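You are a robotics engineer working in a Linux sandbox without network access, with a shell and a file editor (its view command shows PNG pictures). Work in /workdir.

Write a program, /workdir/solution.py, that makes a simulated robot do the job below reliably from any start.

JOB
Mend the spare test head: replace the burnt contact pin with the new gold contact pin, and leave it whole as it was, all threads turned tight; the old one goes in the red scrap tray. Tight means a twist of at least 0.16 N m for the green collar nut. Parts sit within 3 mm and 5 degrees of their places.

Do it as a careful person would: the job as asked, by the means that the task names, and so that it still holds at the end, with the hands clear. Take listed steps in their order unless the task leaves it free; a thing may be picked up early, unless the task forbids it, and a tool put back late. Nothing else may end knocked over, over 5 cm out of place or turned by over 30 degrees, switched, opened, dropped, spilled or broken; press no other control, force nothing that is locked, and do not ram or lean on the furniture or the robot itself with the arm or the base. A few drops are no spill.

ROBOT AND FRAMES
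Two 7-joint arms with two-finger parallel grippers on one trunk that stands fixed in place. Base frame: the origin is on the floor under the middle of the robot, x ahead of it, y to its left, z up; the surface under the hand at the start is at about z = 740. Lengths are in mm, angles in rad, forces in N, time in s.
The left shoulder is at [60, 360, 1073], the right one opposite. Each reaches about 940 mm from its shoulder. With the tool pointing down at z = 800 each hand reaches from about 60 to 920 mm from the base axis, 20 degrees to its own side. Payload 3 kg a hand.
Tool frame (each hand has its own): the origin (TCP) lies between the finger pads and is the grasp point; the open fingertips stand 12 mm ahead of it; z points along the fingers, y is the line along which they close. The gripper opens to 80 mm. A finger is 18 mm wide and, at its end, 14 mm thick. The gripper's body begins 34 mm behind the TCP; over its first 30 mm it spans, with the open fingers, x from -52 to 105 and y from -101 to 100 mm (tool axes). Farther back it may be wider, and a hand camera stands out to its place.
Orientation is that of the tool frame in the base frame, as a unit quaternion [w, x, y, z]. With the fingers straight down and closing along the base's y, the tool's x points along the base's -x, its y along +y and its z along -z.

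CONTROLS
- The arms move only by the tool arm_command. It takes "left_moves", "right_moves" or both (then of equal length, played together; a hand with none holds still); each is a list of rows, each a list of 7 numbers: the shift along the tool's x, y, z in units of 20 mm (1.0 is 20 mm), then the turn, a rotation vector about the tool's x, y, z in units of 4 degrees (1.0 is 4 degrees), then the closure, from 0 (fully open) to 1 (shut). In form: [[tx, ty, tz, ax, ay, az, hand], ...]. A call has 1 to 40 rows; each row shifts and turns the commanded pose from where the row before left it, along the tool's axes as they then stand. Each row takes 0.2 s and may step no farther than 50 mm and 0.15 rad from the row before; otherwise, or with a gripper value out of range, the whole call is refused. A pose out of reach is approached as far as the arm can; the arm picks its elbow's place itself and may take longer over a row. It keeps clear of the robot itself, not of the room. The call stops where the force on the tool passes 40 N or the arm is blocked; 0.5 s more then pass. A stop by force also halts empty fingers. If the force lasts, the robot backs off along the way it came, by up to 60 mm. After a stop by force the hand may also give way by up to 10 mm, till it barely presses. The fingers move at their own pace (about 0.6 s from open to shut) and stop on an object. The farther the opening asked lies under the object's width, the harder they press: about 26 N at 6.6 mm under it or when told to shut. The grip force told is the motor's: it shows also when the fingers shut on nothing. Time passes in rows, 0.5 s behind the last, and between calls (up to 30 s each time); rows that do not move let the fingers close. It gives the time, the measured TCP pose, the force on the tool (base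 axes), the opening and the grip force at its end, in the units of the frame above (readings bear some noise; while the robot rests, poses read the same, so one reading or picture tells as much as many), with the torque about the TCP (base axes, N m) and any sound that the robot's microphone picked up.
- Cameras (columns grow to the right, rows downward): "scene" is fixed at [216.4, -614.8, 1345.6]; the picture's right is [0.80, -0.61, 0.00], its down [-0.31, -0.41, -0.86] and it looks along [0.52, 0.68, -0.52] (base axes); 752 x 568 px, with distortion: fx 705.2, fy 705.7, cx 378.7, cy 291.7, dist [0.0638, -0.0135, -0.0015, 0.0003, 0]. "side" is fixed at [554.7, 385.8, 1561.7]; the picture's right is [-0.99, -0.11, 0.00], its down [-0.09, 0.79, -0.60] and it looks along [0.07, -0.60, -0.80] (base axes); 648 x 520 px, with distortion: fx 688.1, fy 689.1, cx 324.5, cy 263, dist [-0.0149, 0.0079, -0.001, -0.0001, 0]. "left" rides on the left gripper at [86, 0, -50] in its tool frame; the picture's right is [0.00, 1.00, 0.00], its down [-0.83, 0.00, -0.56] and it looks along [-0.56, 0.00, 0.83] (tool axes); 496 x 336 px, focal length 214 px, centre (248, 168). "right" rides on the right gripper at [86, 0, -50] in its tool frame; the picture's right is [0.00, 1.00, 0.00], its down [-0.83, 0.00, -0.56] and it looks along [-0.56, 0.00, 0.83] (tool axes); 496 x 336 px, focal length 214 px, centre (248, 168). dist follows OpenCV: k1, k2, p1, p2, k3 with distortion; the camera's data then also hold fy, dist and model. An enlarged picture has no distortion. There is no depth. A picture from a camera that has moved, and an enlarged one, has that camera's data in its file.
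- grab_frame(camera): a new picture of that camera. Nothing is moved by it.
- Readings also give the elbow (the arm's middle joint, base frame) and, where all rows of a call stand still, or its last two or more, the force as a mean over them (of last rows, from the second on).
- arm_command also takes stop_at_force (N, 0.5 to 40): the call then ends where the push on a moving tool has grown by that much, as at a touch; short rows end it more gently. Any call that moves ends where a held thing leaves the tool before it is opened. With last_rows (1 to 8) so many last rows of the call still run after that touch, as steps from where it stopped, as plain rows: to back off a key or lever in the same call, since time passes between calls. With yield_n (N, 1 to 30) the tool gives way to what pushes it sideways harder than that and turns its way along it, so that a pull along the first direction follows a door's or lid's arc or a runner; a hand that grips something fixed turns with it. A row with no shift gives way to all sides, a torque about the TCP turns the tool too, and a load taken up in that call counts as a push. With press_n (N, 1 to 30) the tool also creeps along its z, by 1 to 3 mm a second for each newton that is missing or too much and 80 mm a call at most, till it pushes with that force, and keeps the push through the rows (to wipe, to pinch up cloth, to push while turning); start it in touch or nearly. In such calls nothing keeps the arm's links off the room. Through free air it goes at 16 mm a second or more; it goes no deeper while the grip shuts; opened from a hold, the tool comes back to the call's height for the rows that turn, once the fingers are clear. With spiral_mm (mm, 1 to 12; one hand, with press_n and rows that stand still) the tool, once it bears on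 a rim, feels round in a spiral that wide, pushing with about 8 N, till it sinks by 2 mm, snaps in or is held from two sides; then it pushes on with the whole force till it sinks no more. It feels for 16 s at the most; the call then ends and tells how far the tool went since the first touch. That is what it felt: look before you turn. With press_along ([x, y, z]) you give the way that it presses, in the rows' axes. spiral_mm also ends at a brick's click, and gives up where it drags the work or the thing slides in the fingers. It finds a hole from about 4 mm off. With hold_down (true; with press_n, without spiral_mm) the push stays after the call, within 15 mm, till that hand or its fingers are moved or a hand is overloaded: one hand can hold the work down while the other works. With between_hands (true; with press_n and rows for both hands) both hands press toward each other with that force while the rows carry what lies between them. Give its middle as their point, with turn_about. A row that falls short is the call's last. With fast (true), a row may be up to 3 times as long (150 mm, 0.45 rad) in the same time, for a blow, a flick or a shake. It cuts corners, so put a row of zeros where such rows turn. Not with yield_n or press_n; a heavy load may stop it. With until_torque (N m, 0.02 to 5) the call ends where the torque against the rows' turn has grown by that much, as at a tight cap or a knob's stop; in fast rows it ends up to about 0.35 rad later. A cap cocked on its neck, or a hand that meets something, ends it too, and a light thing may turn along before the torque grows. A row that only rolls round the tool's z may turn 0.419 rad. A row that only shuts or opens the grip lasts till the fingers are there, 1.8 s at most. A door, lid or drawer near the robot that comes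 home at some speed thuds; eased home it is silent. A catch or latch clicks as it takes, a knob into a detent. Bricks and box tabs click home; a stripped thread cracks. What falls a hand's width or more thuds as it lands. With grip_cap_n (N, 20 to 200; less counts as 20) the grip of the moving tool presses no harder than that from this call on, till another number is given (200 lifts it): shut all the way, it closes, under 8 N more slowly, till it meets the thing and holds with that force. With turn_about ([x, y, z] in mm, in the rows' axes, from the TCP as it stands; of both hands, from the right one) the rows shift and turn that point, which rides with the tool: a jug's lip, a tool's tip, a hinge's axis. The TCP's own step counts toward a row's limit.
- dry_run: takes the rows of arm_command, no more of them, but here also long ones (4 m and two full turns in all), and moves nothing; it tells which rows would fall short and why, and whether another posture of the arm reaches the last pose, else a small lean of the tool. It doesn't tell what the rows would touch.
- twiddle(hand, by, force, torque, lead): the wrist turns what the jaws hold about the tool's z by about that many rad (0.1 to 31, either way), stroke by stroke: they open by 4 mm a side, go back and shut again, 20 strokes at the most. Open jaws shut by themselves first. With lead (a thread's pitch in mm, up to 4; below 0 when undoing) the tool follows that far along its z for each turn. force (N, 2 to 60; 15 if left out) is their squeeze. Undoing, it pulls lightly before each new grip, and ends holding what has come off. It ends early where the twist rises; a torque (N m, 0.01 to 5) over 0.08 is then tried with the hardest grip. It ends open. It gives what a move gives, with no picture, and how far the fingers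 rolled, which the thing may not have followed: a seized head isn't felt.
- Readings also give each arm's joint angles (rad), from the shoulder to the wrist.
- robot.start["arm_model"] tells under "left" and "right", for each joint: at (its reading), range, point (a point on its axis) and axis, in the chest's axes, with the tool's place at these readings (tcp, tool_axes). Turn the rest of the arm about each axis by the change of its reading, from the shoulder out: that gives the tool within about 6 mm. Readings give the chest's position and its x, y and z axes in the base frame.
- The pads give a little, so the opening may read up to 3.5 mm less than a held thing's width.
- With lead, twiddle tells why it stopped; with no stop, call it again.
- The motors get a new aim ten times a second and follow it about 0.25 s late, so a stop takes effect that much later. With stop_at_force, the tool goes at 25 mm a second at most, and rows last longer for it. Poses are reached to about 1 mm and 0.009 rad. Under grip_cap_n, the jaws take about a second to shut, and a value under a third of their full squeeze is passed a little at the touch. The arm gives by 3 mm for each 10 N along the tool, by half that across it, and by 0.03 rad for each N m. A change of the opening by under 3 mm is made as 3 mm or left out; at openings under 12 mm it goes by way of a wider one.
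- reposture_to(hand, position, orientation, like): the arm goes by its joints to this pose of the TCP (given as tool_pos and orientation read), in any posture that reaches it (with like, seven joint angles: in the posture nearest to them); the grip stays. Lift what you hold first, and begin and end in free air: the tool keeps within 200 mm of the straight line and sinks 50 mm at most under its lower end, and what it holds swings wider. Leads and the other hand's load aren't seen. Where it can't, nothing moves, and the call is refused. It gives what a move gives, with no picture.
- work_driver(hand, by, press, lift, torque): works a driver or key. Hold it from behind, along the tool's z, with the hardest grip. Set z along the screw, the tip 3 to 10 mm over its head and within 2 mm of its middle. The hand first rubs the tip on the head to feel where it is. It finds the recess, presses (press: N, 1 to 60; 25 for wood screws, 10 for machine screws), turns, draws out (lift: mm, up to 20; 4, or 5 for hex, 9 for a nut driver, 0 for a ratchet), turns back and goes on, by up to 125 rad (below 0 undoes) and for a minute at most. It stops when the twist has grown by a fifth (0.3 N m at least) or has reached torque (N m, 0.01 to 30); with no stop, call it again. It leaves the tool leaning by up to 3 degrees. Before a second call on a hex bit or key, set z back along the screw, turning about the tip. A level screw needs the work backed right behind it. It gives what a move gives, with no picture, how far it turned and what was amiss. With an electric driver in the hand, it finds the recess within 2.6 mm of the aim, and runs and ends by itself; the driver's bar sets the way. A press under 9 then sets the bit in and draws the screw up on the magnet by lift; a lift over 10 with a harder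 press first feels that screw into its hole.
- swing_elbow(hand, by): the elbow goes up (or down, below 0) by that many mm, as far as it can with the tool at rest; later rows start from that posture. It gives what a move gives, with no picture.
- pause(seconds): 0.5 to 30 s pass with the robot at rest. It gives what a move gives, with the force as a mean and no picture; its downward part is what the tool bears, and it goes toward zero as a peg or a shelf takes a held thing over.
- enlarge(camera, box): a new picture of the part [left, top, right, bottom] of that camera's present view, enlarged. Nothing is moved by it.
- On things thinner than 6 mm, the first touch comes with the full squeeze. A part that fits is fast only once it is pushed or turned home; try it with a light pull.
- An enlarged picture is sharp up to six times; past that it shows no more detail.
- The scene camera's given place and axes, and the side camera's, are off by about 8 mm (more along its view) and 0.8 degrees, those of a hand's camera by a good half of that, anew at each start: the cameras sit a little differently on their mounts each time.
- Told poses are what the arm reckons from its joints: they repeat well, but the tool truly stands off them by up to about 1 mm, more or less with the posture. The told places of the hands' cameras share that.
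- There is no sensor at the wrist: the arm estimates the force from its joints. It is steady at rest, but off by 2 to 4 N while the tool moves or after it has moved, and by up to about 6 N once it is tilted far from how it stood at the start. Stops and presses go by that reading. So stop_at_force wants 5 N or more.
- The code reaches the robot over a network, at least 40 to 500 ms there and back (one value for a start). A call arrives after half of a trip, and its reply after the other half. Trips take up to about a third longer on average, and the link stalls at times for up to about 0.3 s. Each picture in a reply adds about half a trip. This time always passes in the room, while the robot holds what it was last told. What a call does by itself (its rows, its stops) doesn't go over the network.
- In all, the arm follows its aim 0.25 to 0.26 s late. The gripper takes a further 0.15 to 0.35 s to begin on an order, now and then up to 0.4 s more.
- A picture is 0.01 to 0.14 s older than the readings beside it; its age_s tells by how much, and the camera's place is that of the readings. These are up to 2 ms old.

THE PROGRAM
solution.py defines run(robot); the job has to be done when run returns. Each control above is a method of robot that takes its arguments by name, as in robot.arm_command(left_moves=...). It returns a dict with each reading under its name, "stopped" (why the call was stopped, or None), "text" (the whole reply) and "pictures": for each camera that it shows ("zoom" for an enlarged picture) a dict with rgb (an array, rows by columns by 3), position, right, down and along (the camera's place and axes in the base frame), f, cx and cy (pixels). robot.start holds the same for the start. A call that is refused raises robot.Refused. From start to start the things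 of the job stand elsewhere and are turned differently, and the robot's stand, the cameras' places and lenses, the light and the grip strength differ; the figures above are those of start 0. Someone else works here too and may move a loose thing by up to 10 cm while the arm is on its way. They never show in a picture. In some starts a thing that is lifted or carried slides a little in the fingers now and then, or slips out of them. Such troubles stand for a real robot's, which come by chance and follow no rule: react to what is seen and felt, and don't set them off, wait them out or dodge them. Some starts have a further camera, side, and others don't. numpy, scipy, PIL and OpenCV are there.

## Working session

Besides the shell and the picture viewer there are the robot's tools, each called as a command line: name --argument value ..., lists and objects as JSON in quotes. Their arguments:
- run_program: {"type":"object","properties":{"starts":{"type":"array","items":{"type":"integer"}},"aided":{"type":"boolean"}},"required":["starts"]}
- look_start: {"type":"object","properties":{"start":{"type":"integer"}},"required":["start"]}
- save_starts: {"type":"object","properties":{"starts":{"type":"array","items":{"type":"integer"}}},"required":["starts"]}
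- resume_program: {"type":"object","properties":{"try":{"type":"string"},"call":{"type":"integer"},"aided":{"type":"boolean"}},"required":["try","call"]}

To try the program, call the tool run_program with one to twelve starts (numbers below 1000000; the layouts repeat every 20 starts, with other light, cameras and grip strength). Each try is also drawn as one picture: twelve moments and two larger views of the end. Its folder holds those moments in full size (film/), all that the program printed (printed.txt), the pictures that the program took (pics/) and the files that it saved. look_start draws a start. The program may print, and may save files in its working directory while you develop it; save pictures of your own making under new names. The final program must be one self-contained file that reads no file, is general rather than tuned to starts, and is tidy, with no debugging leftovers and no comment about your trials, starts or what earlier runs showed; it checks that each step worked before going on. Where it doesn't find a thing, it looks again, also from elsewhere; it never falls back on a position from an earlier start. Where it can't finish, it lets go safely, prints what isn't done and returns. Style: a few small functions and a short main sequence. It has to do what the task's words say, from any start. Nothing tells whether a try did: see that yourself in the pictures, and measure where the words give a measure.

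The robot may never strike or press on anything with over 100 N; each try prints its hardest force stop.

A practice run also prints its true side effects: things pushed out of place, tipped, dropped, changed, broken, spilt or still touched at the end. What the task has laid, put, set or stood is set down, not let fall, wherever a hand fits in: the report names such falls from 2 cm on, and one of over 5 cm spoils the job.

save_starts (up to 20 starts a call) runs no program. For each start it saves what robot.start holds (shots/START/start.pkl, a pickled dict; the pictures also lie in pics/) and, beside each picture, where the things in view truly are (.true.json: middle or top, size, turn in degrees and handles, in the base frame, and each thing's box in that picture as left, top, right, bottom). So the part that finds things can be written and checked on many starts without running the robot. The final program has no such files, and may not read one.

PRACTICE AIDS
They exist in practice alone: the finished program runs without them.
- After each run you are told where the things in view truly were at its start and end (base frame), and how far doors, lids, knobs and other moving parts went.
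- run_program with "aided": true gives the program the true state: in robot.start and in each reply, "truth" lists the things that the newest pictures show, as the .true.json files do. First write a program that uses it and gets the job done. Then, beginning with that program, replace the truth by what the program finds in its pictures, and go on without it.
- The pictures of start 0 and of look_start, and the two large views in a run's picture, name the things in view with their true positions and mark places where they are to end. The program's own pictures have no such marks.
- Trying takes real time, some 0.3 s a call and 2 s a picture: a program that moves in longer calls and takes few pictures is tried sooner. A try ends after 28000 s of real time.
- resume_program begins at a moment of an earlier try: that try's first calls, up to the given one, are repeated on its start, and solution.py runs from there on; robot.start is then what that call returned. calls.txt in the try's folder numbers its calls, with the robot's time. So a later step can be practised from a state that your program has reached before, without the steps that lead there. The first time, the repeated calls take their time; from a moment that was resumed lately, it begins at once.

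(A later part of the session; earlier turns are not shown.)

View /tmp/a.png

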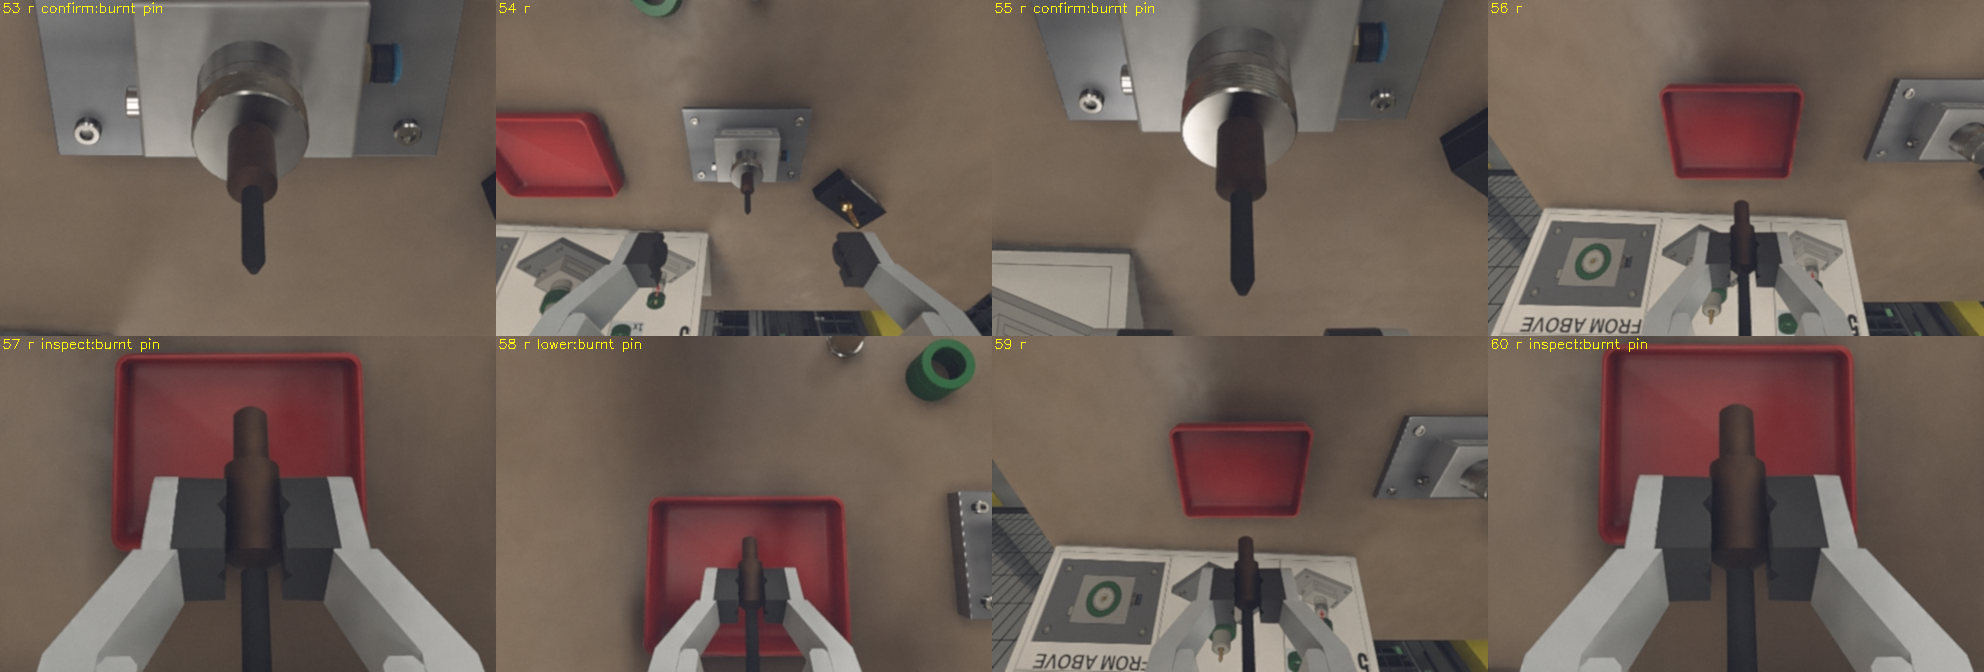

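```bash
cd /workdir && cat dev/mk.sh && sed -n 1,380p dev/core.py
```

```text
#!/bin/sh
cd /workdir; cat dev/core.py dev/spy.py "$@" > solution.py; python -c "import ast;ast.parse(open('solution.py').read())"
"""Mend the test head: strip it, scrap the burnt pin, fit the gold pin and build the head up again.

Lengths are in mm, angles in rad. A tool pose is [x, y, z, yaw, lean]: with both angles zero the
fingers point down and close along y; a lean tips them about that line, away from the hand camera.
"""
from itertools import product

import cv2
import numpy as np
from scipy.ndimage import binary_closing, distance_transform_edt
from scipy.optimize import least_squares
from scipy.spatial.transform import Rotation

UP = np.array([0., 0., 1.])
TABLE, TRAY_FLOOR, TRAY_RIM, NECK = 740, 744, 764, 802
CARRY, VANTAGE = 890, 1000
LEAD, THREAD_DEPTH, TWIST = 1.5, 5, 0.3
MATCH = 0.38
CELL = 4

# Colours: bounds on log red/green, log green/blue and log brightness, against those of the table.
BARE = (-.06, -.07, -.8), (.08, .07, .4)
RED = (.35, -9, -9), (9, 9, 9)
GREEN = (-9, -.2, -9), (-.25, 9, 9)
GOLD = (-.1, .07, -9), (.25, 9, 9)
WHITE = (-.17, -.2, -.45), (-.06, -.04, 9)
STEEL = (-.17, -.2, -9), (-.04, -.04, 9)
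SOOT = (-.2, -.4, -9), (.3, -.05, -.5)
BROWN = (.03, .03, 0), (.35, .4, 9)

# Profiles of the turned parts: (height, radius) from the foot up, the head's from its neck.
PIN = [(.3, 3), (1.15, 3.9), (14, 3.9), (14, 5.9), (32, 5.9), (34.5, 2.5), (55.3, 2.5), (58.8, 1)]
INSULATOR = [(0, 6.3), (.4, 9.5), (23.9, 9.5), (25, 8.5), (25, 2.9)]
SLEEVE = [(0, 9.9), (.25, 14.35), (2.3, 14.4), (3, 12.55), (27.4, 12.55), (29, 11), (29, 4.4)]
NUT = [(0, 15.3), (.7, 19.8), (17, 19.65), (17, 13.2)]
HEAD = [(-7.3, 19.8), (9, 19.65), (9, 12.9), (9, 12.55), (27.4, 12.55), (29, 11), (29, 4.4),
        (29, 2.5), (41.3, 2.5), (44.8, 1)]


class Mishap(Exception):
    """A step did not work and can be tried again."""


class Unfinished(Exception):
    """The job cannot go on."""


def turn(vector):
    return Rotation.from_rotvec(vector).as_matrix()


def tool_axes(yaw, lean):
    return turn(yaw * UP) @ turn([0, np.pi - lean, 0])


def wrap(angle, middle=0):
    return middle + (angle - middle + np.pi) % (2 * np.pi) - np.pi


def apart(a, b):
    return np.linalg.norm(a[..., :2] - b[..., :2], axis=-1)


def lattice(*ticks):
    return np.stack(np.meshgrid(*ticks, indexing='ij'), -1).reshape(-1, len(ticks))


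def square(reach, step):
    ticks = np.arange(-reach, reach + .01, step)
    return lattice(ticks, ticks, [0])


def raised(pose, by):
    return pose + [0, 0, by, 0, 0]


def above(pose):
    """The pose at a height where the hand and its load pass over the head."""
    return raised(pose, max(0, CARRY + 40 * abs(pose[4]) - pose[2]))


class Part:
    """A turned part. Its point lies on its axis, where the fingers take it."""

    def __init__(self, name, colour, profile, grip=0, seat=0, sunk=0):
        self.name, self.colour, self.sunk = name, colour, sunk
        self.profile = np.array(profile) - [grip, 0]
        self.width = 2 * np.interp(-8, *self.profile.T)
        self.seat = (seat + grip) * UP
        self.point, self.axis, self.threaded = None, UP, False

    def shape(self, axis):
        """What shows of the profile: an upright pin has its tail in a hole."""
        return self.profile[self.sunk if axis[2] > .9 else 0:]

    def depth(self, rise):
        """How far it reaches below its point when its axis has that upward component."""
        return (self.profile @ [-rise, np.sqrt(max(0, 1 - rise ** 2))]).max()


# ---------------------------------------------------------------- seeing

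class View:
    """A hand camera's picture. mount is the shift and turn of that camera from its told place."""

    def __init__(self, picture, mount, table_tint):
        self.picture, self.mount = picture, mount
        self.told = np.column_stack([picture[key] for key in ('right', 'down', 'along')])
        self.tone = cv2.GaussianBlur(np.log(picture['rgb'].astype('f4') + 12), (0, 0), 1)
        self.tint = self.tone @ [[1, 0, 0], [-1, 1, 1], [0, -1, 0]] - table_tint

    @property
    def eye(self):
        return self.picture['position'] + self.told @ self.mount[:3]

    def project(self, points):
        seen = (points - self.eye) @ (self.told @ turn(self.mount[3:]))
        centre = [self.picture['cx'] - .5, self.picture['cy'] - .5]
        return seen[..., :2] / np.maximum(seen[..., 2:], 1) * self.picture['f'] + centre

    def scale(self, points):
        return self.picture['f'] / ((points - self.eye) @ self.told[:, 2])

    def normals(self, points, tangents):
        along = self.project(points + .01 * tangents) - self.project(points) + 1e-12
        return along[:, ::-1] * [1, -1] / np.linalg.norm(along, axis=1, keepdims=True)

    def mask(self, colour):
        return ((self.tint > colour[0]) & (self.tint < colour[1])).all(2).astype('f4')

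    def edges(self, blur):
        """Each pixel's edge direction as a doubled angle, of length 1 where the edge is clear."""
        smooth = cv2.GaussianBlur(self.tone, (0, 0), blur)
        dy, dx = np.array(np.gradient(smooth, axis=(0, 1))) * np.hypot(blur, 1)
        xx, yy, xy = (dx * dx).sum(2), (dy * dy).sum(2), (dx * dy).sum(2)
        return (np.dstack([xx - yy, 2 * xy]) / (xx + yy + .001)[..., None]).astype('f4')


def sample(image, pixels):
    return cv2.remap(image, pixels.astype('f4'), None, cv2.INTER_LINEAR)


def outline(profile, point, axis, eye, gap):
    """Points and tangents of those rims and flanks of a turned part that the eye can see."""
    height = (eye - point) @ axis
    outward = eye - point - height * axis
    distance = np.linalg.norm(outward)
    rows = [(r * np.cos(a), r * np.sin(a), z, -np.sin(a), np.cos(a), 0) for z, r in profile
            for a in np.linspace(0, 2 * np.pi, int(6.3 * r / gap) + 4, endpoint=False)]
    for (z0, r0), (z1, r1) in zip(profile, profile[1:]):
        if z1 - z0 > 3 and r0 < distance:
            x, y = r0 / distance, np.sqrt(1 - (r0 / distance) ** 2)
            for z, side in product(np.arange(z0 + gap / 2, z1, gap), (-1, 1)):
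                r = np.interp(z, (z0, z1), (r0, r1))
                rows.append((r * x, r * y * side, z, 0, 0, 1))
    points, tangents = np.hsplit(np.array(rows), 2)
    sight = ([distance, 0, height] - points) / np.hypot(distance, height)
    x, y, z = (points + np.geomspace(.3, 70, 40)[:, None, None] * sight).T
    free = (np.hypot(x, y) > np.interp(z, *profile.T, left=0, right=0) - .05).all(1)
    axes = np.array([outward / distance, np.cross(axis, outward) / distance, axis])
    return point + points[free] @ axes, tangents[free] @ axes


def search(view, part, poses, shifts=np.zeros((1, 3)), step=.5):
    """For each pose (point, axis) the shift that best suits edges and colour, the best match first."""
    edges = view.edges(max(.5, .5 * step * view.scale(poses[0][0])))
    coloured, found = view.mask(part.colour), []
    for point, axis in poses:
        rim, tangents = outline(part.shape(axis), point, axis, view.eye, 2 * step)
        inner = rim - .3 * np.cross(axis, np.cross(rim - point, axis))
        x, y = view.normals(rim, tangents).T
        along = sample(edges, view.project(rim + shifts[:, None])) * np.c_[x * x - y * y, 2 * x * y]
        tinted = sample(coloured, view.project(inner + shifts[:, None]))
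        scores = along.sum(2).mean(1) * np.minimum(1, 3 * tinted.mean(1))
        found.append((scores.max(), point + shifts[scores.argmax()], axis))
    return sorted(found, key=lambda match: -match[0])


def trace(view, points, tangents, reach):
    """The strongest edge within reach across each outline point: pixels, normals in mm, weights."""
    pixels, normals = view.project(points), view.normals(points, tangents)
    scale, steps = view.scale(points)[:, None], np.linspace(-reach, reach, 21)
    line = sample(view.tone, pixels[:, None] + (steps * scale)[..., None] * normals[:, None])
    slope = np.linalg.norm(line[:, 2:] - line[:, :-2], axis=2) / (reach / 5)
    peak = slope.max(1)
    crest = np.maximum(slope - .7 * peak[:, None], 1e-9)
    offset = (crest @ steps[1:-1] / crest.sum(1))[:, None]
    clear = (peak > slope[:, [0, -1]].max(1)) & line.all((1, 2))
    weights = clear * peak ** 2 / (peak ** 2 + .015) * np.sqrt(20 / len(points))
    return pixels + normals * offset * scale, normals / scale, weights


def refine(views, profile, point, axis, shift, tilt=0, remount=0, starts=None):
    """Fit a part's point and axis, and the camera's mount, to the edges in these views.

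    shift, tilt and remount tell how far each may be off; starts, where the part shows in each view.
    """
    spread = np.r_[shift, [tilt] * 3, remount * np.array([6, 6, 12, .01, .01, .01])]
    mount, first_mount = views[0].mount, views[0].mount.copy()

    def place(guess):
        change = guess * spread
        mount[:] = first_mount + change[6:]
        return point + change[:3], turn(change[3:6])

    def misfit(guess):
        centre, turned = place(guess)
        terms = [guess]
        for view, rim, pixels, normals, weights in traces:
            gap = ((view.project(centre + rim @ turned.T) - pixels) * normals).sum(1) / .15
            terms.append(weights * gap / (1 + gap ** 2 / 4) ** .25)
        return np.concatenate(terms)

    best = np.zeros(12)
    for reach in 2, 1.5, 1, .6, .6:
        centre, turned = place(best)
        traces = []
        for view, start in zip(views, starts or [centre] * len(views)):
            rim, tangents = outline(profile, start, turned @ axis, view.eye, 1)
            traces.append((view, (rim - start) @ turned, *trace(view, rim, tangents, reach)))
        best, starts = least_squares(misfit, best, method='lm').x, None
    centre, turned = place(best)
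    return centre, turned @ axis


# ---------------------------------------------------------------- moving

class Hand:
    """One arm with its gripper and camera."""

    def __init__(self, robot, side):
        self.robot, self.side, self.sign = robot, side, {'left': 1, 'right': -1}[side]
        self.shoulder = np.array([60, 360 * self.sign, 1073.])
        self.mount, self.table_tint, self.closure = np.zeros(6), 0, 0.
        self.load = self.hold = self.neck = None
        self.note(robot.start)
        self.first = View(robot.start['pictures'][side], self.mount, 0), self.pose[:3], self.axes

    def note(self, reply):
        """Take over a reply's readings and tell why the call stopped, if it did."""
        position, orientation, joints, self.opening = (
            reply[f'{self.side}_{key}'] for key in ('tool_pos', 'orientation', 'joint angles', 'width'))
        self.axes = axes = Rotation.from_quat(np.roll(orientation, -1)).as_matrix()
        yaw = wrap(np.arctan2(-axes[0, 1], axes[1, 1]), self.sign * (joints[6] - .4))
        self.pose = np.r_[position, yaw, np.arctan2(-axes[2, 0], -axes[2, 2])]
        stopped = reply.get('stopped') or ''
        if self.load and ('left the tool' in stopped or self.opening < self.load.width / 2):
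            lost, self.load = self.load, None
            raise Mishap(f'the {lost.name} slipped out of the fingers')
        return stopped

    def rows(self, stops, step, swing):
        """Rows from the measured pose through these poses, at most step mm and swing rad each."""
        rows, pose, axes = [], self.pose, self.axes
        for stop in stops:
            way = stop - pose
            count = max(np.linalg.norm(way[:3]) / step, np.linalg.norm(way[3:]) / swing)
            for goal in np.linspace(pose, stop, min(int(count), 38) + 2)[1:]:
                goal_axes = tool_axes(*goal[3:])
                twist = Rotation.from_matrix(axes.T @ goal_axes).as_rotvec(degrees=True)
                rows.append(np.r_[(goal - pose)[:3] @ axes / 20, twist / 4, self.closure].tolist())
                pose, axes = goal, goal_axes
        return rows

    def command(self, rows, still=1, **options):
        rows = rows + [[0] * 6 + [self.closure]] * still
        return self.note(self.robot.arm_command(**{f'{self.side}_moves': rows}, **options))

    def reaches(self, *poses):
        stops = [stop for pose in poses for stop in (above(pose), pose, above(pose))][:-1]
        reply = self.robot.dry_run(**{f'{self.side}_moves': self.rows(stops, 200, .7)})
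        return 'fall short' not in reply['text']

    def move(self, pose, step=40):
        if self.command(self.rows([pose], step, .135)):
            raise Mishap(f'the {self.side} hand was stopped on its way')

    def feel(self, pose, heights):
        """Go down through these heights over the pose, ever slower, until a touch."""
        for height in heights:
            step = np.clip(height / 6, 1.3, 5)
            if self.command(self.rows([raised(pose, height)], step, .02), stop_at_force=6):
                break
        return self.pose[2] - pose[2]

    def jaws(self, opening):
        self.closure = float(1 - opening / 80)
        self.command([])

    def twiddle(self, by, **options):
        reply = self.robot.twiddle(hand=self.side, by=by, lead=float(LEAD * np.sign(by)), **options)
        stopped = self.note(reply)
        self.closure = 1. if 'still held' in stopped else max(0., 1 - self.opening / 80)
        return stopped

    def let_go(self):
        width, self.load = self.load.width, None
        self.jaws(width + 16)

    def rise(self):
        if above(self.pose)[2] > self.pose[2] + 10:
            self.move(above(self.pose), step=8)

    def hover(self, point, height, yaw=0):
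        """Stand over the point, or as near to that as the arm comes with ease."""
        self.rise()
        self.closure = 1. if self.load else 0.
        place = self.shoulder + (point - self.shoulder) * min(1, 770 / apart(point, self.shoulder))
        y = self.sign * max(self.sign * place[1], -200)
        self.move(np.array([max(place[0], 330), y, height, yaw, 0]))

    def rest(self):
        self.rise()
        self.move(np.array([380, 480 * self.sign, 1050, 0, 0]))

    def look(self, point=None, half=40):
        """The camera's whole picture, or an enlarged one that reaches half mm around the point."""
        if point is None:
            picture = self.robot.grab_frame(camera=self.side)['pictures'][self.side]
        else:
            view, position, axes = self.first
            point = position + axes @ ((point - self.pose[:3]) @ self.axes)
            size = np.array(view.tone.shape[1::-1])
            span = size * np.clip(half * view.scale(point) / size[1], 1 / 12, 1 / 2)
            centre = np.clip(view.project(point), span, size - span)
            box = np.r_[centre - span, centre + span].astype(int).tolist()
            picture = self.robot.enlarge(camera=self.side, box=box)['pictures']['zoom']
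        return View(picture, self.mount, self.table_tint)


def gripper_hull(opening):
    """Points that fill the fingers, palm, bracket, camera and wrist, in the tool frame."""
    inner, outer = opening / 2, opening / 2 + 16
    boxes = [(-9, 9, inner, outer, -34, 12), (-9, 9, -outer, -inner, -34, 12),
             (-32, 32, -100, 100, -90, -34), (-52, -32, -35, 35, -90, -44),
             (60, 102, -25, 25, -80, -52), (-55, 55, -55, 55, -260, -110)]
    return [lattice(*(np.linspace(a, b, int(b - a) // 15 + 2) for a, b in np.reshape(box, (3, 2))))
            for box in boxes]


class Bench:
    """The two hands, one of them at work, and a chart of where bare table and red tray were seen."""

    def __init__(self, robot):
        self.hands = Hand(robot, 'left'), Hand(robot, 'right')
        self.hand, self.relief = self.hands[1], None
        self.cells = lattice(np.arange(100, 1200, CELL), np.arange(-700, 700, CELL), [0])
        self.cells = self.cells.reshape(1100 // CELL, -1, 3)
        self.charts = {colour: np.zeros(self.cells.shape[:2], bool) for colour in (BARE, RED)}

    def use(self, hand):
        if hand is not self.hand:
            self.hand.rest()
        self.hand = hand
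        return hand

    def hand_for(self, point):
        return self.use(self.hands[0 if point[1] > self.hand.neck[1] + 40 else 1])

    def index(self, points):
        steps = np.round((points - self.cells[0, 0])[..., :2] / CELL).astype(int)
        return tuple(np.clip(steps, 0, np.array(self.cells.shape[:2]) - 1).T)

    def survey(self):
        """Chart what the camera sees short of the fingers. What is wide counts as tall."""
        view = self.hand.look()
        for colour, height in (BARE, TABLE), (RED, TRAY_RIM - 6):
            pixels = view.project(self.cells + height * UP)
            seen = ((pixels > 2) & (pixels < np.array(view.tone.shape[1::-1]) * [.99, .63])).all(2)
            self.charts[colour][seen] = sample(cv2.blur(view.mask(colour), (3, 3)), pixels)[seen] > .5
        inside = CELL * distance_transform_edt(~(self.charts[BARE] | self.charts[RED]))
        height = np.minimum(1.7 * inside, 20) + 1.7 * np.maximum(inside - 30, 0)
        self.relief = np.where(self.charts[RED], TRAY_RIM, TABLE + height)

    def room(self, colour):
        """For each cell, how far that colour reaches all around it."""
        chart = self.charts[colour]
        return CELL * distance_transform_edt(binary_closing(chart, iterations=5) if colour == RED else chart)

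    def strain(self, pose, hull):
```

```bash
cd /workdir && sed -n 380,760p dev/core.py
```

```text
    def strain(self, pose, hull):
        """A pose's cost: for what the hand may touch, for a stretched arm and for a twisted wrist."""
        axes, cost = tool_axes(*pose[3:]), 0
        for box in hull:
            points = pose[:3] + box @ axes.T
            radius = apart(points, self.hand.neck)
            head = NECK + np.interp(radius, [4, 14, 21, 24, 40, 44], [45, 29, 9, -27, -27, -52])
            ground = np.where(radius < 75, head, self.relief[self.index(points)])
            cost += max(0, (ground - points[:, 2]).max()) / 4
        stretch = np.linalg.norm(pose[:3] - 207 * axes[:, 2] - self.hand.shoulder)
        return cost + max(0, stretch - 780) / 10 + .4 * abs(pose[3]) + 2 * abs(pose[4])


# ---------------------------------------------------------------- finding

def find_head(hand, head):
    """Look over the table for green things, and take the nearest that has the head's outline."""
    for y in -40, -200, 120:
        hand.table_tint = 0
        hand.hover(np.array([520, y, 0]), VANTAGE)
        wide = hand.look()
        hand.table_tint = np.median(wide.tint[wide.mask(BROWN) > 0], axis=0)
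        spots = lattice(np.arange(350, 900, 4), np.arange(-400, 400, 4), [NECK + 5])
        green = cv2.blur(View(wide.picture, hand.mount, hand.table_tint).mask(GREEN), (3, 3))
        spots = spots[sample(green, wide.project(spots)[None])[0] > .6]
        while len(spots):
            spot = spots[0] * [1, 1, 0] + [15, 0, NECK]
            score, point, _ = search(hand.look(spot, 60), head, [(spot, UP)], square(30, 1.5), 1.5)[0]
            if score > .7 * MATCH:
                return point
            spots = spots[apart(spots, spot) > 30]
    raise Unfinished('the test head was not found')


def calibrate(bench, head):
    """Work out the camera's mounting error and the head's place from views all around the head."""
    hand = bench.hand
    for _ in range(2):
        hand.neck, views = find_head(hand, head), []
        for back, height, yaw in (60, 950, 0), (30, 900, -.8), (20, 880, 0), (20, 890, 1.4), (40, 920, .5):
            hand.hover(hand.neck - [back, 0, 0], height, -hand.sign * yaw)
            views.append(hand.look(hand.neck + 15 * UP, 52))
        for reach in 28, 8, 4:
            starts = [search(view, head, [(hand.neck, UP)], square(reach, 1), 1)[0][1] for view in views]
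            hand.neck, _ = refine(views, head.profile, hand.neck, UP, [20, 20, 0], remount=1, starts=starts)
        if all(search(view, head, [(hand.neck, UP)])[0][0] > MATCH for view in views):
            hand.hover(hand.neck + [-150, 120 * hand.sign, 0], VANTAGE)
            return bench.survey()
        hand.mount[:] = 0
    raise Unfinished('the views of the test head do not agree')


def confirm(hand, part, reach=3):
    """Whether a close look shows the part about where it is thought to be; its point is brought up to date."""
    view = hand.look(part.point + part.profile[:, 0].mean() * part.axis)
    score, point, axis = search(view, part, [(part.point, part.axis)], square(reach, .5))[0]
    if score < MATCH:
        return False
    part.point, _ = refine([view], part.shape(axis), point, axis, [2, 2, 0])
    return True


def triangulate(hand, part, first, point, axis):
    """Check a match in the first view by one from aside, and place the part by both."""
    hand.hover(hand.pose[:3] + [0, 130 * (1 if hand.pose[1] < 0 else -1), 0], VANTAGE)
    second = hand.look(point + 15 * UP, 55)
    ray = (first.eye - point) / (first.eye - point)[2]
    shifts = (np.arange(-8, 40, 1.5)[:, None, None] * ray + square(3, 1.5)).reshape(-1, 3)
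    poses = [(point, turn(angle * UP) @ axis) for angle in (-.2, -.1, 0, .1, .2)]
    _, point, axis = search(second, part, poses, shifts, 1.5)[0]
    point, axis = refine([first, second], part.shape(axis), point, axis, [3, 3, 3], .1)
    if min(search(view, part, [(point, axis)], step=1)[0][0] for view in (first, second)) < MATCH:
        return False
    part.point, part.axis = point, np.sign(axis[2]) * UP if abs(axis[2]) > .99 else axis
    return True


def seek(bench, part, near):
    """Search the head, then the table patch by patch outward from near, for the part in any attitude."""
    hand = bench.hand
    axes = [UP, -UP] + [turn(angle * UP)[0] for angle in np.arange(0, 6.2, np.pi / 12)]
    patches = sorted(near * [1, 1, 0] + square(390, 130), key=lambda patch: apart(patch, near))
    patches = [patch for patch in patches if (abs(patch - hand.neck)[:2] < [300, 450]).all()]
    for yaw, patch in product((0, -1.2 * hand.sign), [None] + patches):
        if patch is None:
            poses, shifts = [(hand.neck + part.seat, UP)], lattice([-2, 0, 2], [-2, 0, 2], range(-6, 40, 2))
        else:
            poses = [(patch + (TABLE + 3 + part.depth(axis[2])) * UP, axis) for axis in axes]
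            shifts = square(70, 2)
        centre = poses[0][0]
        hand.hover(np.minimum(centre - [30, 0, 0], hand.neck + [120, 999, 999]), VANTAGE, yaw)
        view = hand.look(centre, 100)
        for score, point, axis in search(view, part, poses, shifts, 2)[:2]:
            if score > .9 * MATCH and triangulate(hand, part, view, point, axis):
                return
    raise Unfinished(f'the {part.name} was not found')


def find(bench, part):
    """Bring the part's pose and the chart around it up to date, with the nearer hand above it."""
    near = bench.hand.pose[:3]
    for _ in range(3):
        hand = bench.hand_for(part.point)
        hand.hover(part.point - [30, 0, 0], CARRY + 15)
        if confirm(hand, part):
            return bench.survey()
        seek(bench, part, near if apart(near, part.point) < 0 else part.point)
    raise Mishap(f'the {part.name} does not show clearly')


# ---------------------------------------------------------------- handling

def holding_pose(hold, target, yaw, pitch):
    """The tool pose that has the held part's point on the target and its axis pitched from upright."""
    offset, axis = hold
    lean = wrap(np.arctan2(-axis[0], -axis[2]) - pitch)
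    return np.r_[target - tool_axes(yaw, lean) @ offset, yaw, lean]


def hold_of(part, position, axes):
    """The part's point and axis in the frame of a tool."""
    return (part.point - position) @ axes, part.axis @ axes


def plan(bench, part, spot, pitches):
    """The least strained grasp from which the part can be put on the spot; the yaw and pitch for that."""
    hand, hull = bench.hand, gripper_hull(part.width + 16)
    yaws = grasp_yaws = -hand.sign * np.radians(np.arange(-60, 241, 30))
    if abs(part.axis[2]) < 1:
        grasp_yaws = wrap(np.arctan2(part.axis[1], part.axis[0]) + np.array([0, np.pi]), -1.6 * hand.sign)
    position = part.point + max(0, 16.5 - part.depth(part.axis[2])) * UP
    options = []
    for yaw, lean in product(grasp_yaws, np.radians([0] if part.threaded else range(-45, 31, 15))):
        grasp = np.r_[position, yaw, lean]
        hold, cost, ends = hold_of(part, position, tool_axes(yaw, lean)), bench.strain(grasp, hull), []
        for end_yaw, pitch in product(yaws, pitches):
            end = holding_pose(hold, spot + part.depth(np.cos(pitch)) * UP, end_yaw, pitch)
            if abs(end[4]) < 1.4:
                ends.append((cost + bench.strain(end, hull), grasp, end, pitch))
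        options += sorted(ends, key=lambda option: option[0])[:4]
    for _, grasp, end, pitch in sorted(options, key=lambda option: option[0])[:80]:
        if hand.reaches(grasp, end):
            return grasp, end[3], pitch
    raise Unfinished(f'the {part.name} is out of reach')


def straddle(hand, part, grasp):
    """Bring the open fingers down on both sides of the part, checking on the way that it is still there."""
    hand.move(above(grasp))
    hand.closure = float(1 - (part.width + 16) / 80)
    hand.move(raised(grasp, 50), step=20)
    planned = part.point
    if not confirm(hand, part):
        raise Mishap(f'the {part.name} has moved')
    if hand.feel(grasp + np.r_[part.point - planned, 0, 0], (30, 8, 0)) > 3:
        raise Mishap(f'the fingers did not get around the {part.name}')


def pick(hand, part, grasp):
    straddle(hand, part, grasp)
    hand.hold = hold_of(part, hand.pose[:3], hand.axes)
    if part.threaded:
        part.threaded = not any('come off' in hand.twiddle(-31, force=25, torque=1) for _ in range(4))
        hand.hold = np.zeros(3), -UP
    else:
        hand.jaws(0)
    if part.threaded or not -4 < hand.opening - part.width < 2.5:
        hand.jaws(part.width + 16)
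        raise Mishap(f'the {part.name} is not in the fingers')
    hand.load = part
    hand.rise()


def inspect(hand):
    """Measure how the part sits in the fingers, in which it may have slid."""
    part = hand.load
    point, axis = hand.pose[:3] + hand.axes @ hand.hold[0], hand.axes @ hand.hold[1]
    view = hand.look(point - 8 * axis, 34)
    poses = [(point, turn(angle * hand.axes[:, 1]) @ axis) for angle in (0,)]
    shifts = lattice([0], np.arange(-1.5, 1.6, .5), np.arange(-5, 8, .5)) @ hand.axes.T
    _, start, axis = search(view, part, poses, shifts)[0]
    point, axis = refine([view], part.profile, point, axis, [1, 1, 2], .03, starts=[start])
    hand.hold = (point - hand.pose[:3]) @ hand.axes, axis @ hand.axes


def lower(hand, spot, yaw, pitch, ground):
    """Set the held part down on the spot: on ground of that colour or, without one, on the head."""
    part = hand.load
    target = spot + part.depth(np.cos(pitch)) * UP
    hand.move(above(holding_pose(hand.hold, target, yaw, pitch)))
    inspect(hand)
    pose = holding_pose(hand.hold, target, yaw, pitch)
    if ground:
        hand.move(raised(pose, 45), step=20)
        view = hand.look()
        if sample(view.mask(ground), view.project(spot + square(12, 3))[None]).mean() < .6:
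            raise Mishap(f'the place for the {part.name} has changed')
        short = hand.feel(pose, (12, -4))
    else:
        short = hand.feel(pose, (55, 40, 28, 18, 9, -3))
        if short > 4:
            hand.command([], still=3, press_n=8, spiral_mm=4, press_along=(-hand.axes[2]).tolist())
            short = hand.feel(np.r_[hand.pose[:2], pose[2:]], (-3,))
    if short > 7:
        raise Mishap(f'the {part.name} stopped {short:.0f} mm short')
    part.point, part.axis = hand.pose[:3] + hand.axes @ hand.hold[0], UP
    hand.let_go()
    hand.rise()


def free_spot(bench):
    """A clear place on the table in front of the head."""
    cost = apart(bench.cells, bench.hand.neck + [-140, -70, 0]) + 50 * np.maximum(0, 55 - bench.room(BARE))
    return bench.cells.reshape(-1, 3)[cost.argmin()] + TABLE * UP


def tray_spot(bench):
    """The middle of the scrap tray; it is looked for anew where the chart does not show it whole."""
    for offset in (-60, -200), (-120, 0), (-150, -300), (-60, 200):
        room = bench.room(RED)
        if room.max() > 42:
            return bench.cells[room > room.max() - 5].mean(0) + TRAY_FLOOR * UP
        bench.hand.hover(bench.hand.neck + np.r_[offset, 0], VANTAGE)
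        bench.survey()
    raise Unfinished('the red scrap tray was not found')


def bring(bench, part, arrived, where, pitches, ground=None):
    """Take the part to the spot that where gives, as often as it takes for a look to show it arrived."""
    for _ in range(10):
        try:
            if not bench.hand.load:
                find(bench, part)
                if arrived():
                    return
                route = where, pitches, ground
                if part.axis[2] < -.7 and not ground:
                    route = free_spot, np.radians([105, -105]), BARE
                grasp, yaw, pitch = plan(bench, part, route[0](bench), route[1])
                pick(bench.hand, part, grasp)
            if route[2]:
                bench.hand.hover(route[0](bench) - [15, 0, 0], CARRY + 15)
                bench.survey()
            lower(bench.hand, route[0](bench), yaw, pitch, route[2])
        except Mishap as mishap:
            print(f'Trying again: {mishap}.')
    raise Unfinished(f'the {part.name} did not get to its place')


def take_off(bench, part):
    part.point = bench.hand.neck + part.seat - part.threaded * THREAD_DEPTH * UP
    bring(bench, part, lambda: apart(part.point, bench.hand.neck) > 30, free_spot, [0], BARE)


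def scrap(bench, pin):
    def in_tray():
        return pin.point[2] < TRAY_RIM + 5 and bench.room(RED)[bench.index(pin.point)] > 10

    pin.point = bench.hand.neck + pin.seat
    bring(bench, pin, in_tray, tray_spot, np.radians([55, -55, 90, -90]), RED)


def fit(bench, part):
    def seated():
        return np.linalg.norm(part.point - bench.hand.neck - part.seat) < 3 and part.axis[2] == 1

    bring(bench, part, seated, lambda _: bench.hand.neck + part.seat - part.depth(1) * UP, [0])


def tighten(bench, nut):
    """Turn the nut down until it holds the twist, and see that it has gone all the way."""
    for twist in TWIST, TWIST, .8 * TWIST:
        fit(bench, nut)
        hand, nut.threaded = bench.hand, True
        try:
            straddle(hand, nut, np.r_[nut.point, 0, 0])
            hand.jaws(0)
            hand.feel(hand.pose, (-3,))
            tight = any('torque asked' in hand.twiddle(25, force=20, torque=twist) for _ in range(3))
            hand.jaws(nut.width + 20)
            hand.hover(hand.neck - [30, 0, 0], CARRY)
            nut.point = hand.neck + nut.seat - THREAD_DEPTH * UP
            if tight and confirm(hand, nut) and apart(nut.point, hand.neck) < 1:
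                return
        except Mishap as mishap:
            print(f'Trying again: {mishap}.')
        take_off(bench, nut)
    raise Unfinished('the nut did not turn tight')


def withdraw(bench):
    """Set down what is still held and take the hand away."""
    hand = bench.hand
    try:
        if hand.load:
            spot = free_spot(bench)
            hand.hover(spot, CARRY)
            hand.feel(np.r_[spot, 0, 0], (60, 10))
            hand.let_go()
        hand.rest()
    except Mishap as mishap:
        print(f'The hand is not clear: {mishap}.')


def run(robot):
    head = Part('test head', GREEN, HEAD)
    nut = Part('collar nut', GREEN, NUT, grip=19.5, seat=THREAD_DEPTH - 8)
    sleeve = Part('nose sleeve', STEEL, SLEEVE, grip=21)
    insulator = Part('insulator', WHITE, INSULATOR, grip=20)
    burnt_pin = Part('burnt pin', SOOT, PIN, grip=30, seat=-14, sunk=3)
    gold_pin = Part('gold pin', GOLD, PIN, grip=30, seat=-14, sunk=3)
    bench = Bench(robot)
    try:
        for hand in bench.hands:
            bench.use(hand)
            calibrate(bench, head)
            if hand.side == 'left':
                seek(bench, gold_pin, hand.neck + [0, 150, 0])
        nut.threaded = True
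        for part in nut, sleeve, insulator:
            take_off(bench, part)
        scrap(bench, burnt_pin)
        for part in gold_pin, insulator, sleeve:
            fit(bench, part)
        tighten(bench, nut)
        print('The test head is mended.')
    except (Unfinished, Mishap, robot.Refused) as reason:
        print(f'The test head is not mended: {reason}.')
    withdraw(bench)
```

```bash
cd /workdir && cat dev/spy.py && cat dev/show.py && cat dev/dv.py && cat dev/t6.py && ls runs shots | head -80
```

```text
# ======================= dev harness (not part of the solution) =======================
import pickle, time, functools, traceback
np.set_printoptions(precision=1, suppress=True, linewidth=200)
LOG=[]; TRUTH={}; STATE={}; HOOKS={}
NAMES={'collar nut':('green collar nut',8.5),'nose sleeve':('steel nose sleeve',14.5),'insulator':('white pin insulator',12.5),'burnt pin':('burnt contact pin',29.5),'gold pin':('gold contact pin',29.5),'test head':('steel nose sleeve',14.5)}
class Spy:
    def __init__(s,r): s.r=r; s.start=r.start; s.Refused=r.Refused; s.t=0; s.eat(r.start); s.dry=0
    def eat(s,rep):
        for t in rep.get('truth') or []:
            if 'centre' in t:
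                old=TRUTH.get(t['name']); TRUTH[t['name']]=t; b=STATE.get('bench')
                held=b and b.hand.load and NAMES[b.hand.load.name][0]==t['name']
                if old and not held and np.linalg.norm(np.subtract(old['centre'],t['centre']))>6: print('      ** truth',t['name'],old['centre'],'->',t['centre'],'tilt',t['tilt'])
    def __getattr__(s,name):
        def call(**kw):
            rep=getattr(s.r,name)(**kw); s.eat(rep); s.t=rep.get('time_s',s.t)
            if name in('grab_frame','enlarge'):
                pic=list(rep['pictures'].values())[0]; b=STATE['bench']; h=b.hand
                LOG.append(dict(tag=STATE.get('tag',''),side=kw['camera'],pic=pic,truth=rep.get('truth'),pose=h.pose.copy(),axes=h.axes.copy(),mount=h.mount.copy(),tint=h.table_tint,neck=h.neck,load=h.load and h.load.name,hold=h.hold))
            elif name=='dry_run':
                s.dry+=1
                if 'short' in rep['text']: print('      dry',rep['text'][:110])
            elif name=='twiddle': print('      twiddle',kw['by'],'t',s.t,rep[kw['hand']+'_tool_pos'],'w',rep[kw['hand']+'_width'],'rolled',rep['text'].split('fingers rolled:')[-1].replace('\n',' ')[:150])
            elif name=='arm_command':
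                side='left' if 'left_moves' in kw else 'right'
                if rep['stopped'] or 'spiral_mm' in kw: print('      stop',s.t,rep[side+'_tool_pos'],'F',rep[side+'_wrist_force'],'w',rep[side+'_width'],str(rep['stopped'])[:90 if 'spiral_mm' not in kw else 200], rep['text'].split('chest axes')[1][70:].replace('\n',' ') if 'spiral_mm' in kw else '')
            return rep
        return call
def off(part,point=None,axis=None):
    n,h=NAMES[part.name]; t=TRUTH.get(n); point=part.point if point is None else point; axis=part.axis if axis is None else axis
    if point is None: return ''
    mid=point+(h+part.profile[0,0]-(PIN[0][0] if 'pin' in part.name else 0))*axis
    return 'mid %s tilt %.1f'%(mid,np.degrees(np.arccos(np.clip(axis[2],-1,1))))+(' | err %s true tilt %s'%(mid-t['centre'],t['tilt']) if t else '')
def spy(name,after=None):
    f=globals()[name]
    @functools.wraps(f)
    def g(*a,**k):
        part=next((x for x in a if isinstance(x,Part)),None) or STATE['bench'].hand.load
        old=STATE.get('tag',''); STATE['tag']=name+':'+(part.name if part else ''); STATE['scores']=[]
        try: r=f(*a,**k)
        finally: STATE['tag']=old
        print('%6.1f #%d %s %s:'%(STATE['robot'].t,len(LOG),name,part.name if part else ''),after(r,part,*a) if after else '',flush=True)
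        if name in HOOKS: HOOKS[name](part,*a)
        return r
    globals()[name]=g
_search=search
def search(*a,**k):
    r=_search(*a,**k); STATE.setdefault('scores',[]).append(round(float(r[0][0]),2)); return r
sc=lambda:str(STATE['scores'][-12:])
spy('find_head',lambda r,p,*a:f'{r} {sc()} tint {np.round(a[0].table_tint*100)}')
spy('calibrate',lambda r,p,b,*a:f'{b.hand.neck} {b.hand.mount[:3]} {np.degrees(b.hand.mount[3:])} {sc()} '+off(p,b.hand.neck))
spy('confirm',lambda r,p,*a:f'{r} {sc()} {off(p)}')
spy('triangulate',lambda r,p,h,_,v,pt,ax:f'{r} {sc()} {off(p) if r else off(p,pt,ax)}')
spy('seek',lambda r,p,*a:off(p))
spy('plan',lambda r,p,b,spot,*a:f'{b.hand.side} grasp {r[0][:3]} {np.degrees(r[0][3:])} end {np.degrees(r[1:])} spot {spot} dry {STATE["robot"].dry}')
spy('pick',lambda r,p,h,*a:f'w {h.opening} hold {h.hold[0]}')
spy('inspect',lambda r,p,h:f'{sc()} hold {h.hold[0]} axis {np.degrees(h.hold[1])} '+off(p,h.pose[:3]+h.axes@h.hold[0],h.axes@h.hold[1]))
spy('lower',lambda r,p,*a:f'{p.point}')
spy('tighten')
_Bench=Bench
class Bench(_Bench):
    def __init__(s,r): super().__init__(r); STATE['bench']=s
_run=run
def run(robot):
    STATE['robot']=Spy(robot)
    try: _run(STATE['robot'])
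    finally:
        b=STATE['bench']; pickle.dump(dict(log=LOG,charts=b.charts,relief=b.relief),open('data.pkl','wb'))
import sys,pickle,cv2,numpy as np
D=pickle.load(open(sys.argv[1]+'/data.pkl','rb')); L=D['log']; ids=[]
for a in sys.argv[2].split(','):
    if a=='all': ids+=range(len(L))
    elif '-' in a: i,j=a.split('-'); ids+=range(int(i),min(int(j)+1,len(L)))
    else: ids.append(int(a))
w=int(sys.argv[3]) if len(sys.argv)>3 else 496; cols=min(len(ids),1984//w); t=[]
for i in ids:
    d=L[i]; im=cv2.resize(d['pic']['rgb'],(w,w*336//496),interpolation=cv2.INTER_AREA); cv2.putText(im,f"{i} {d['side'][0]} {d['tag']}",(2,12),0,0.45,(255,255,0),1); t.append(im)
while len(t)%cols: t.append(t[0]*0)
cv2.imwrite('/tmp/a.png',np.vstack([np.hstack(t[k:k+cols]) for k in range(0,len(t),cols)])[...,::-1])
import sys,pickle,time; sys.path.insert(0,'dev')
from core import *
np.set_printoptions(precision=2,suppress=True,linewidth=200)
def parts():
    return {p.name:p for p in (Part('test head', GREEN, HEAD),Part('collar nut', GREEN, NUT, grip=19.5, seat=THREAD_DEPTH - 8),Part('nose sleeve', STEEL, SLEEVE, grip=21),Part('insulator', WHITE, INSULATOR, grip=20),Part('burnt pin', SOOT, PIN, grip=30, seat=-14, sunk=3),Part('gold pin', GOLD, PIN, grip=30, seat=-14, sunk=3))}
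PARTS=parts()
def load(run): return pickle.load(open(f'runs/{run}/data.pkl','rb'))['log']
def view(d): return View(d['pic'],d['mount'].copy(),d['tint'])
def draw(v,prof,point,axis,k=1,im=None,text=''):
    im=cv2.resize(v.picture['rgb'],None,fx=k,fy=k,interpolation=cv2.INTER_CUBIC) if im is None else im
    if prof is not None:
        P,T=outline(prof,point,axis,v.eye,1.5)
        for p in (v.project(P)+.5)*k-.5: cv2.circle(im,tuple((p*16).astype(int).tolist()),12,(255,0,255),-1,cv2.LINE_AA,4)
    if text: cv2.putText(im,text,(2,12),0,0.45,(255,255,0),1)
    return im
def tile(t,cols,path='/tmp/a.png',w=None):
    t=[cv2.resize(i,(w,w*i.shape[0]//i.shape[1]),interpolation=cv2.INTER_AREA) if w else i for i in t]
    while len(t)%cols: t.append(t[0]*0)
    cv2.imwrite(path,np.vstack([np.hstack(t[k:k+cols]) for k in range(0,len(t),cols)])[...,::-1])
from dv import *
L=load('016_start2'); p=PARTS['insulator']; t=[]
v=view(L[51]); 
best=search(v,p,[(np.array([615.,9.6,773.6]),turn(a*UP)[0]) for a in np.arange(0,6.3,.1)],square(9,.5))[0]; print(best)
for i in (48,50,51): t.append(draw(view(L[i]),p.profile,best[1],best[2],text=str(i)))
g=PARTS['gold pin']
for i in (8,9,10,15,16): t.append(draw(view(L[i]),g.shape(UP),np.array([661.,107.5,775.5]),UP,text=str(i)))
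tile(t,4)
runs:
002_start0
003_start0
004_start0
005_start0
006_start0
007_start0
008_start0
009_start0
010_start0
011_start1
011_start10
011_start15
011_start3
012_start0
013_start0
014_start0
015_start2
015_start6
016_start2
016_start6

shots:
0
1
10
11
12
13
14
15
16
17
18
19
2
3
4
5
6
7
8
9
```

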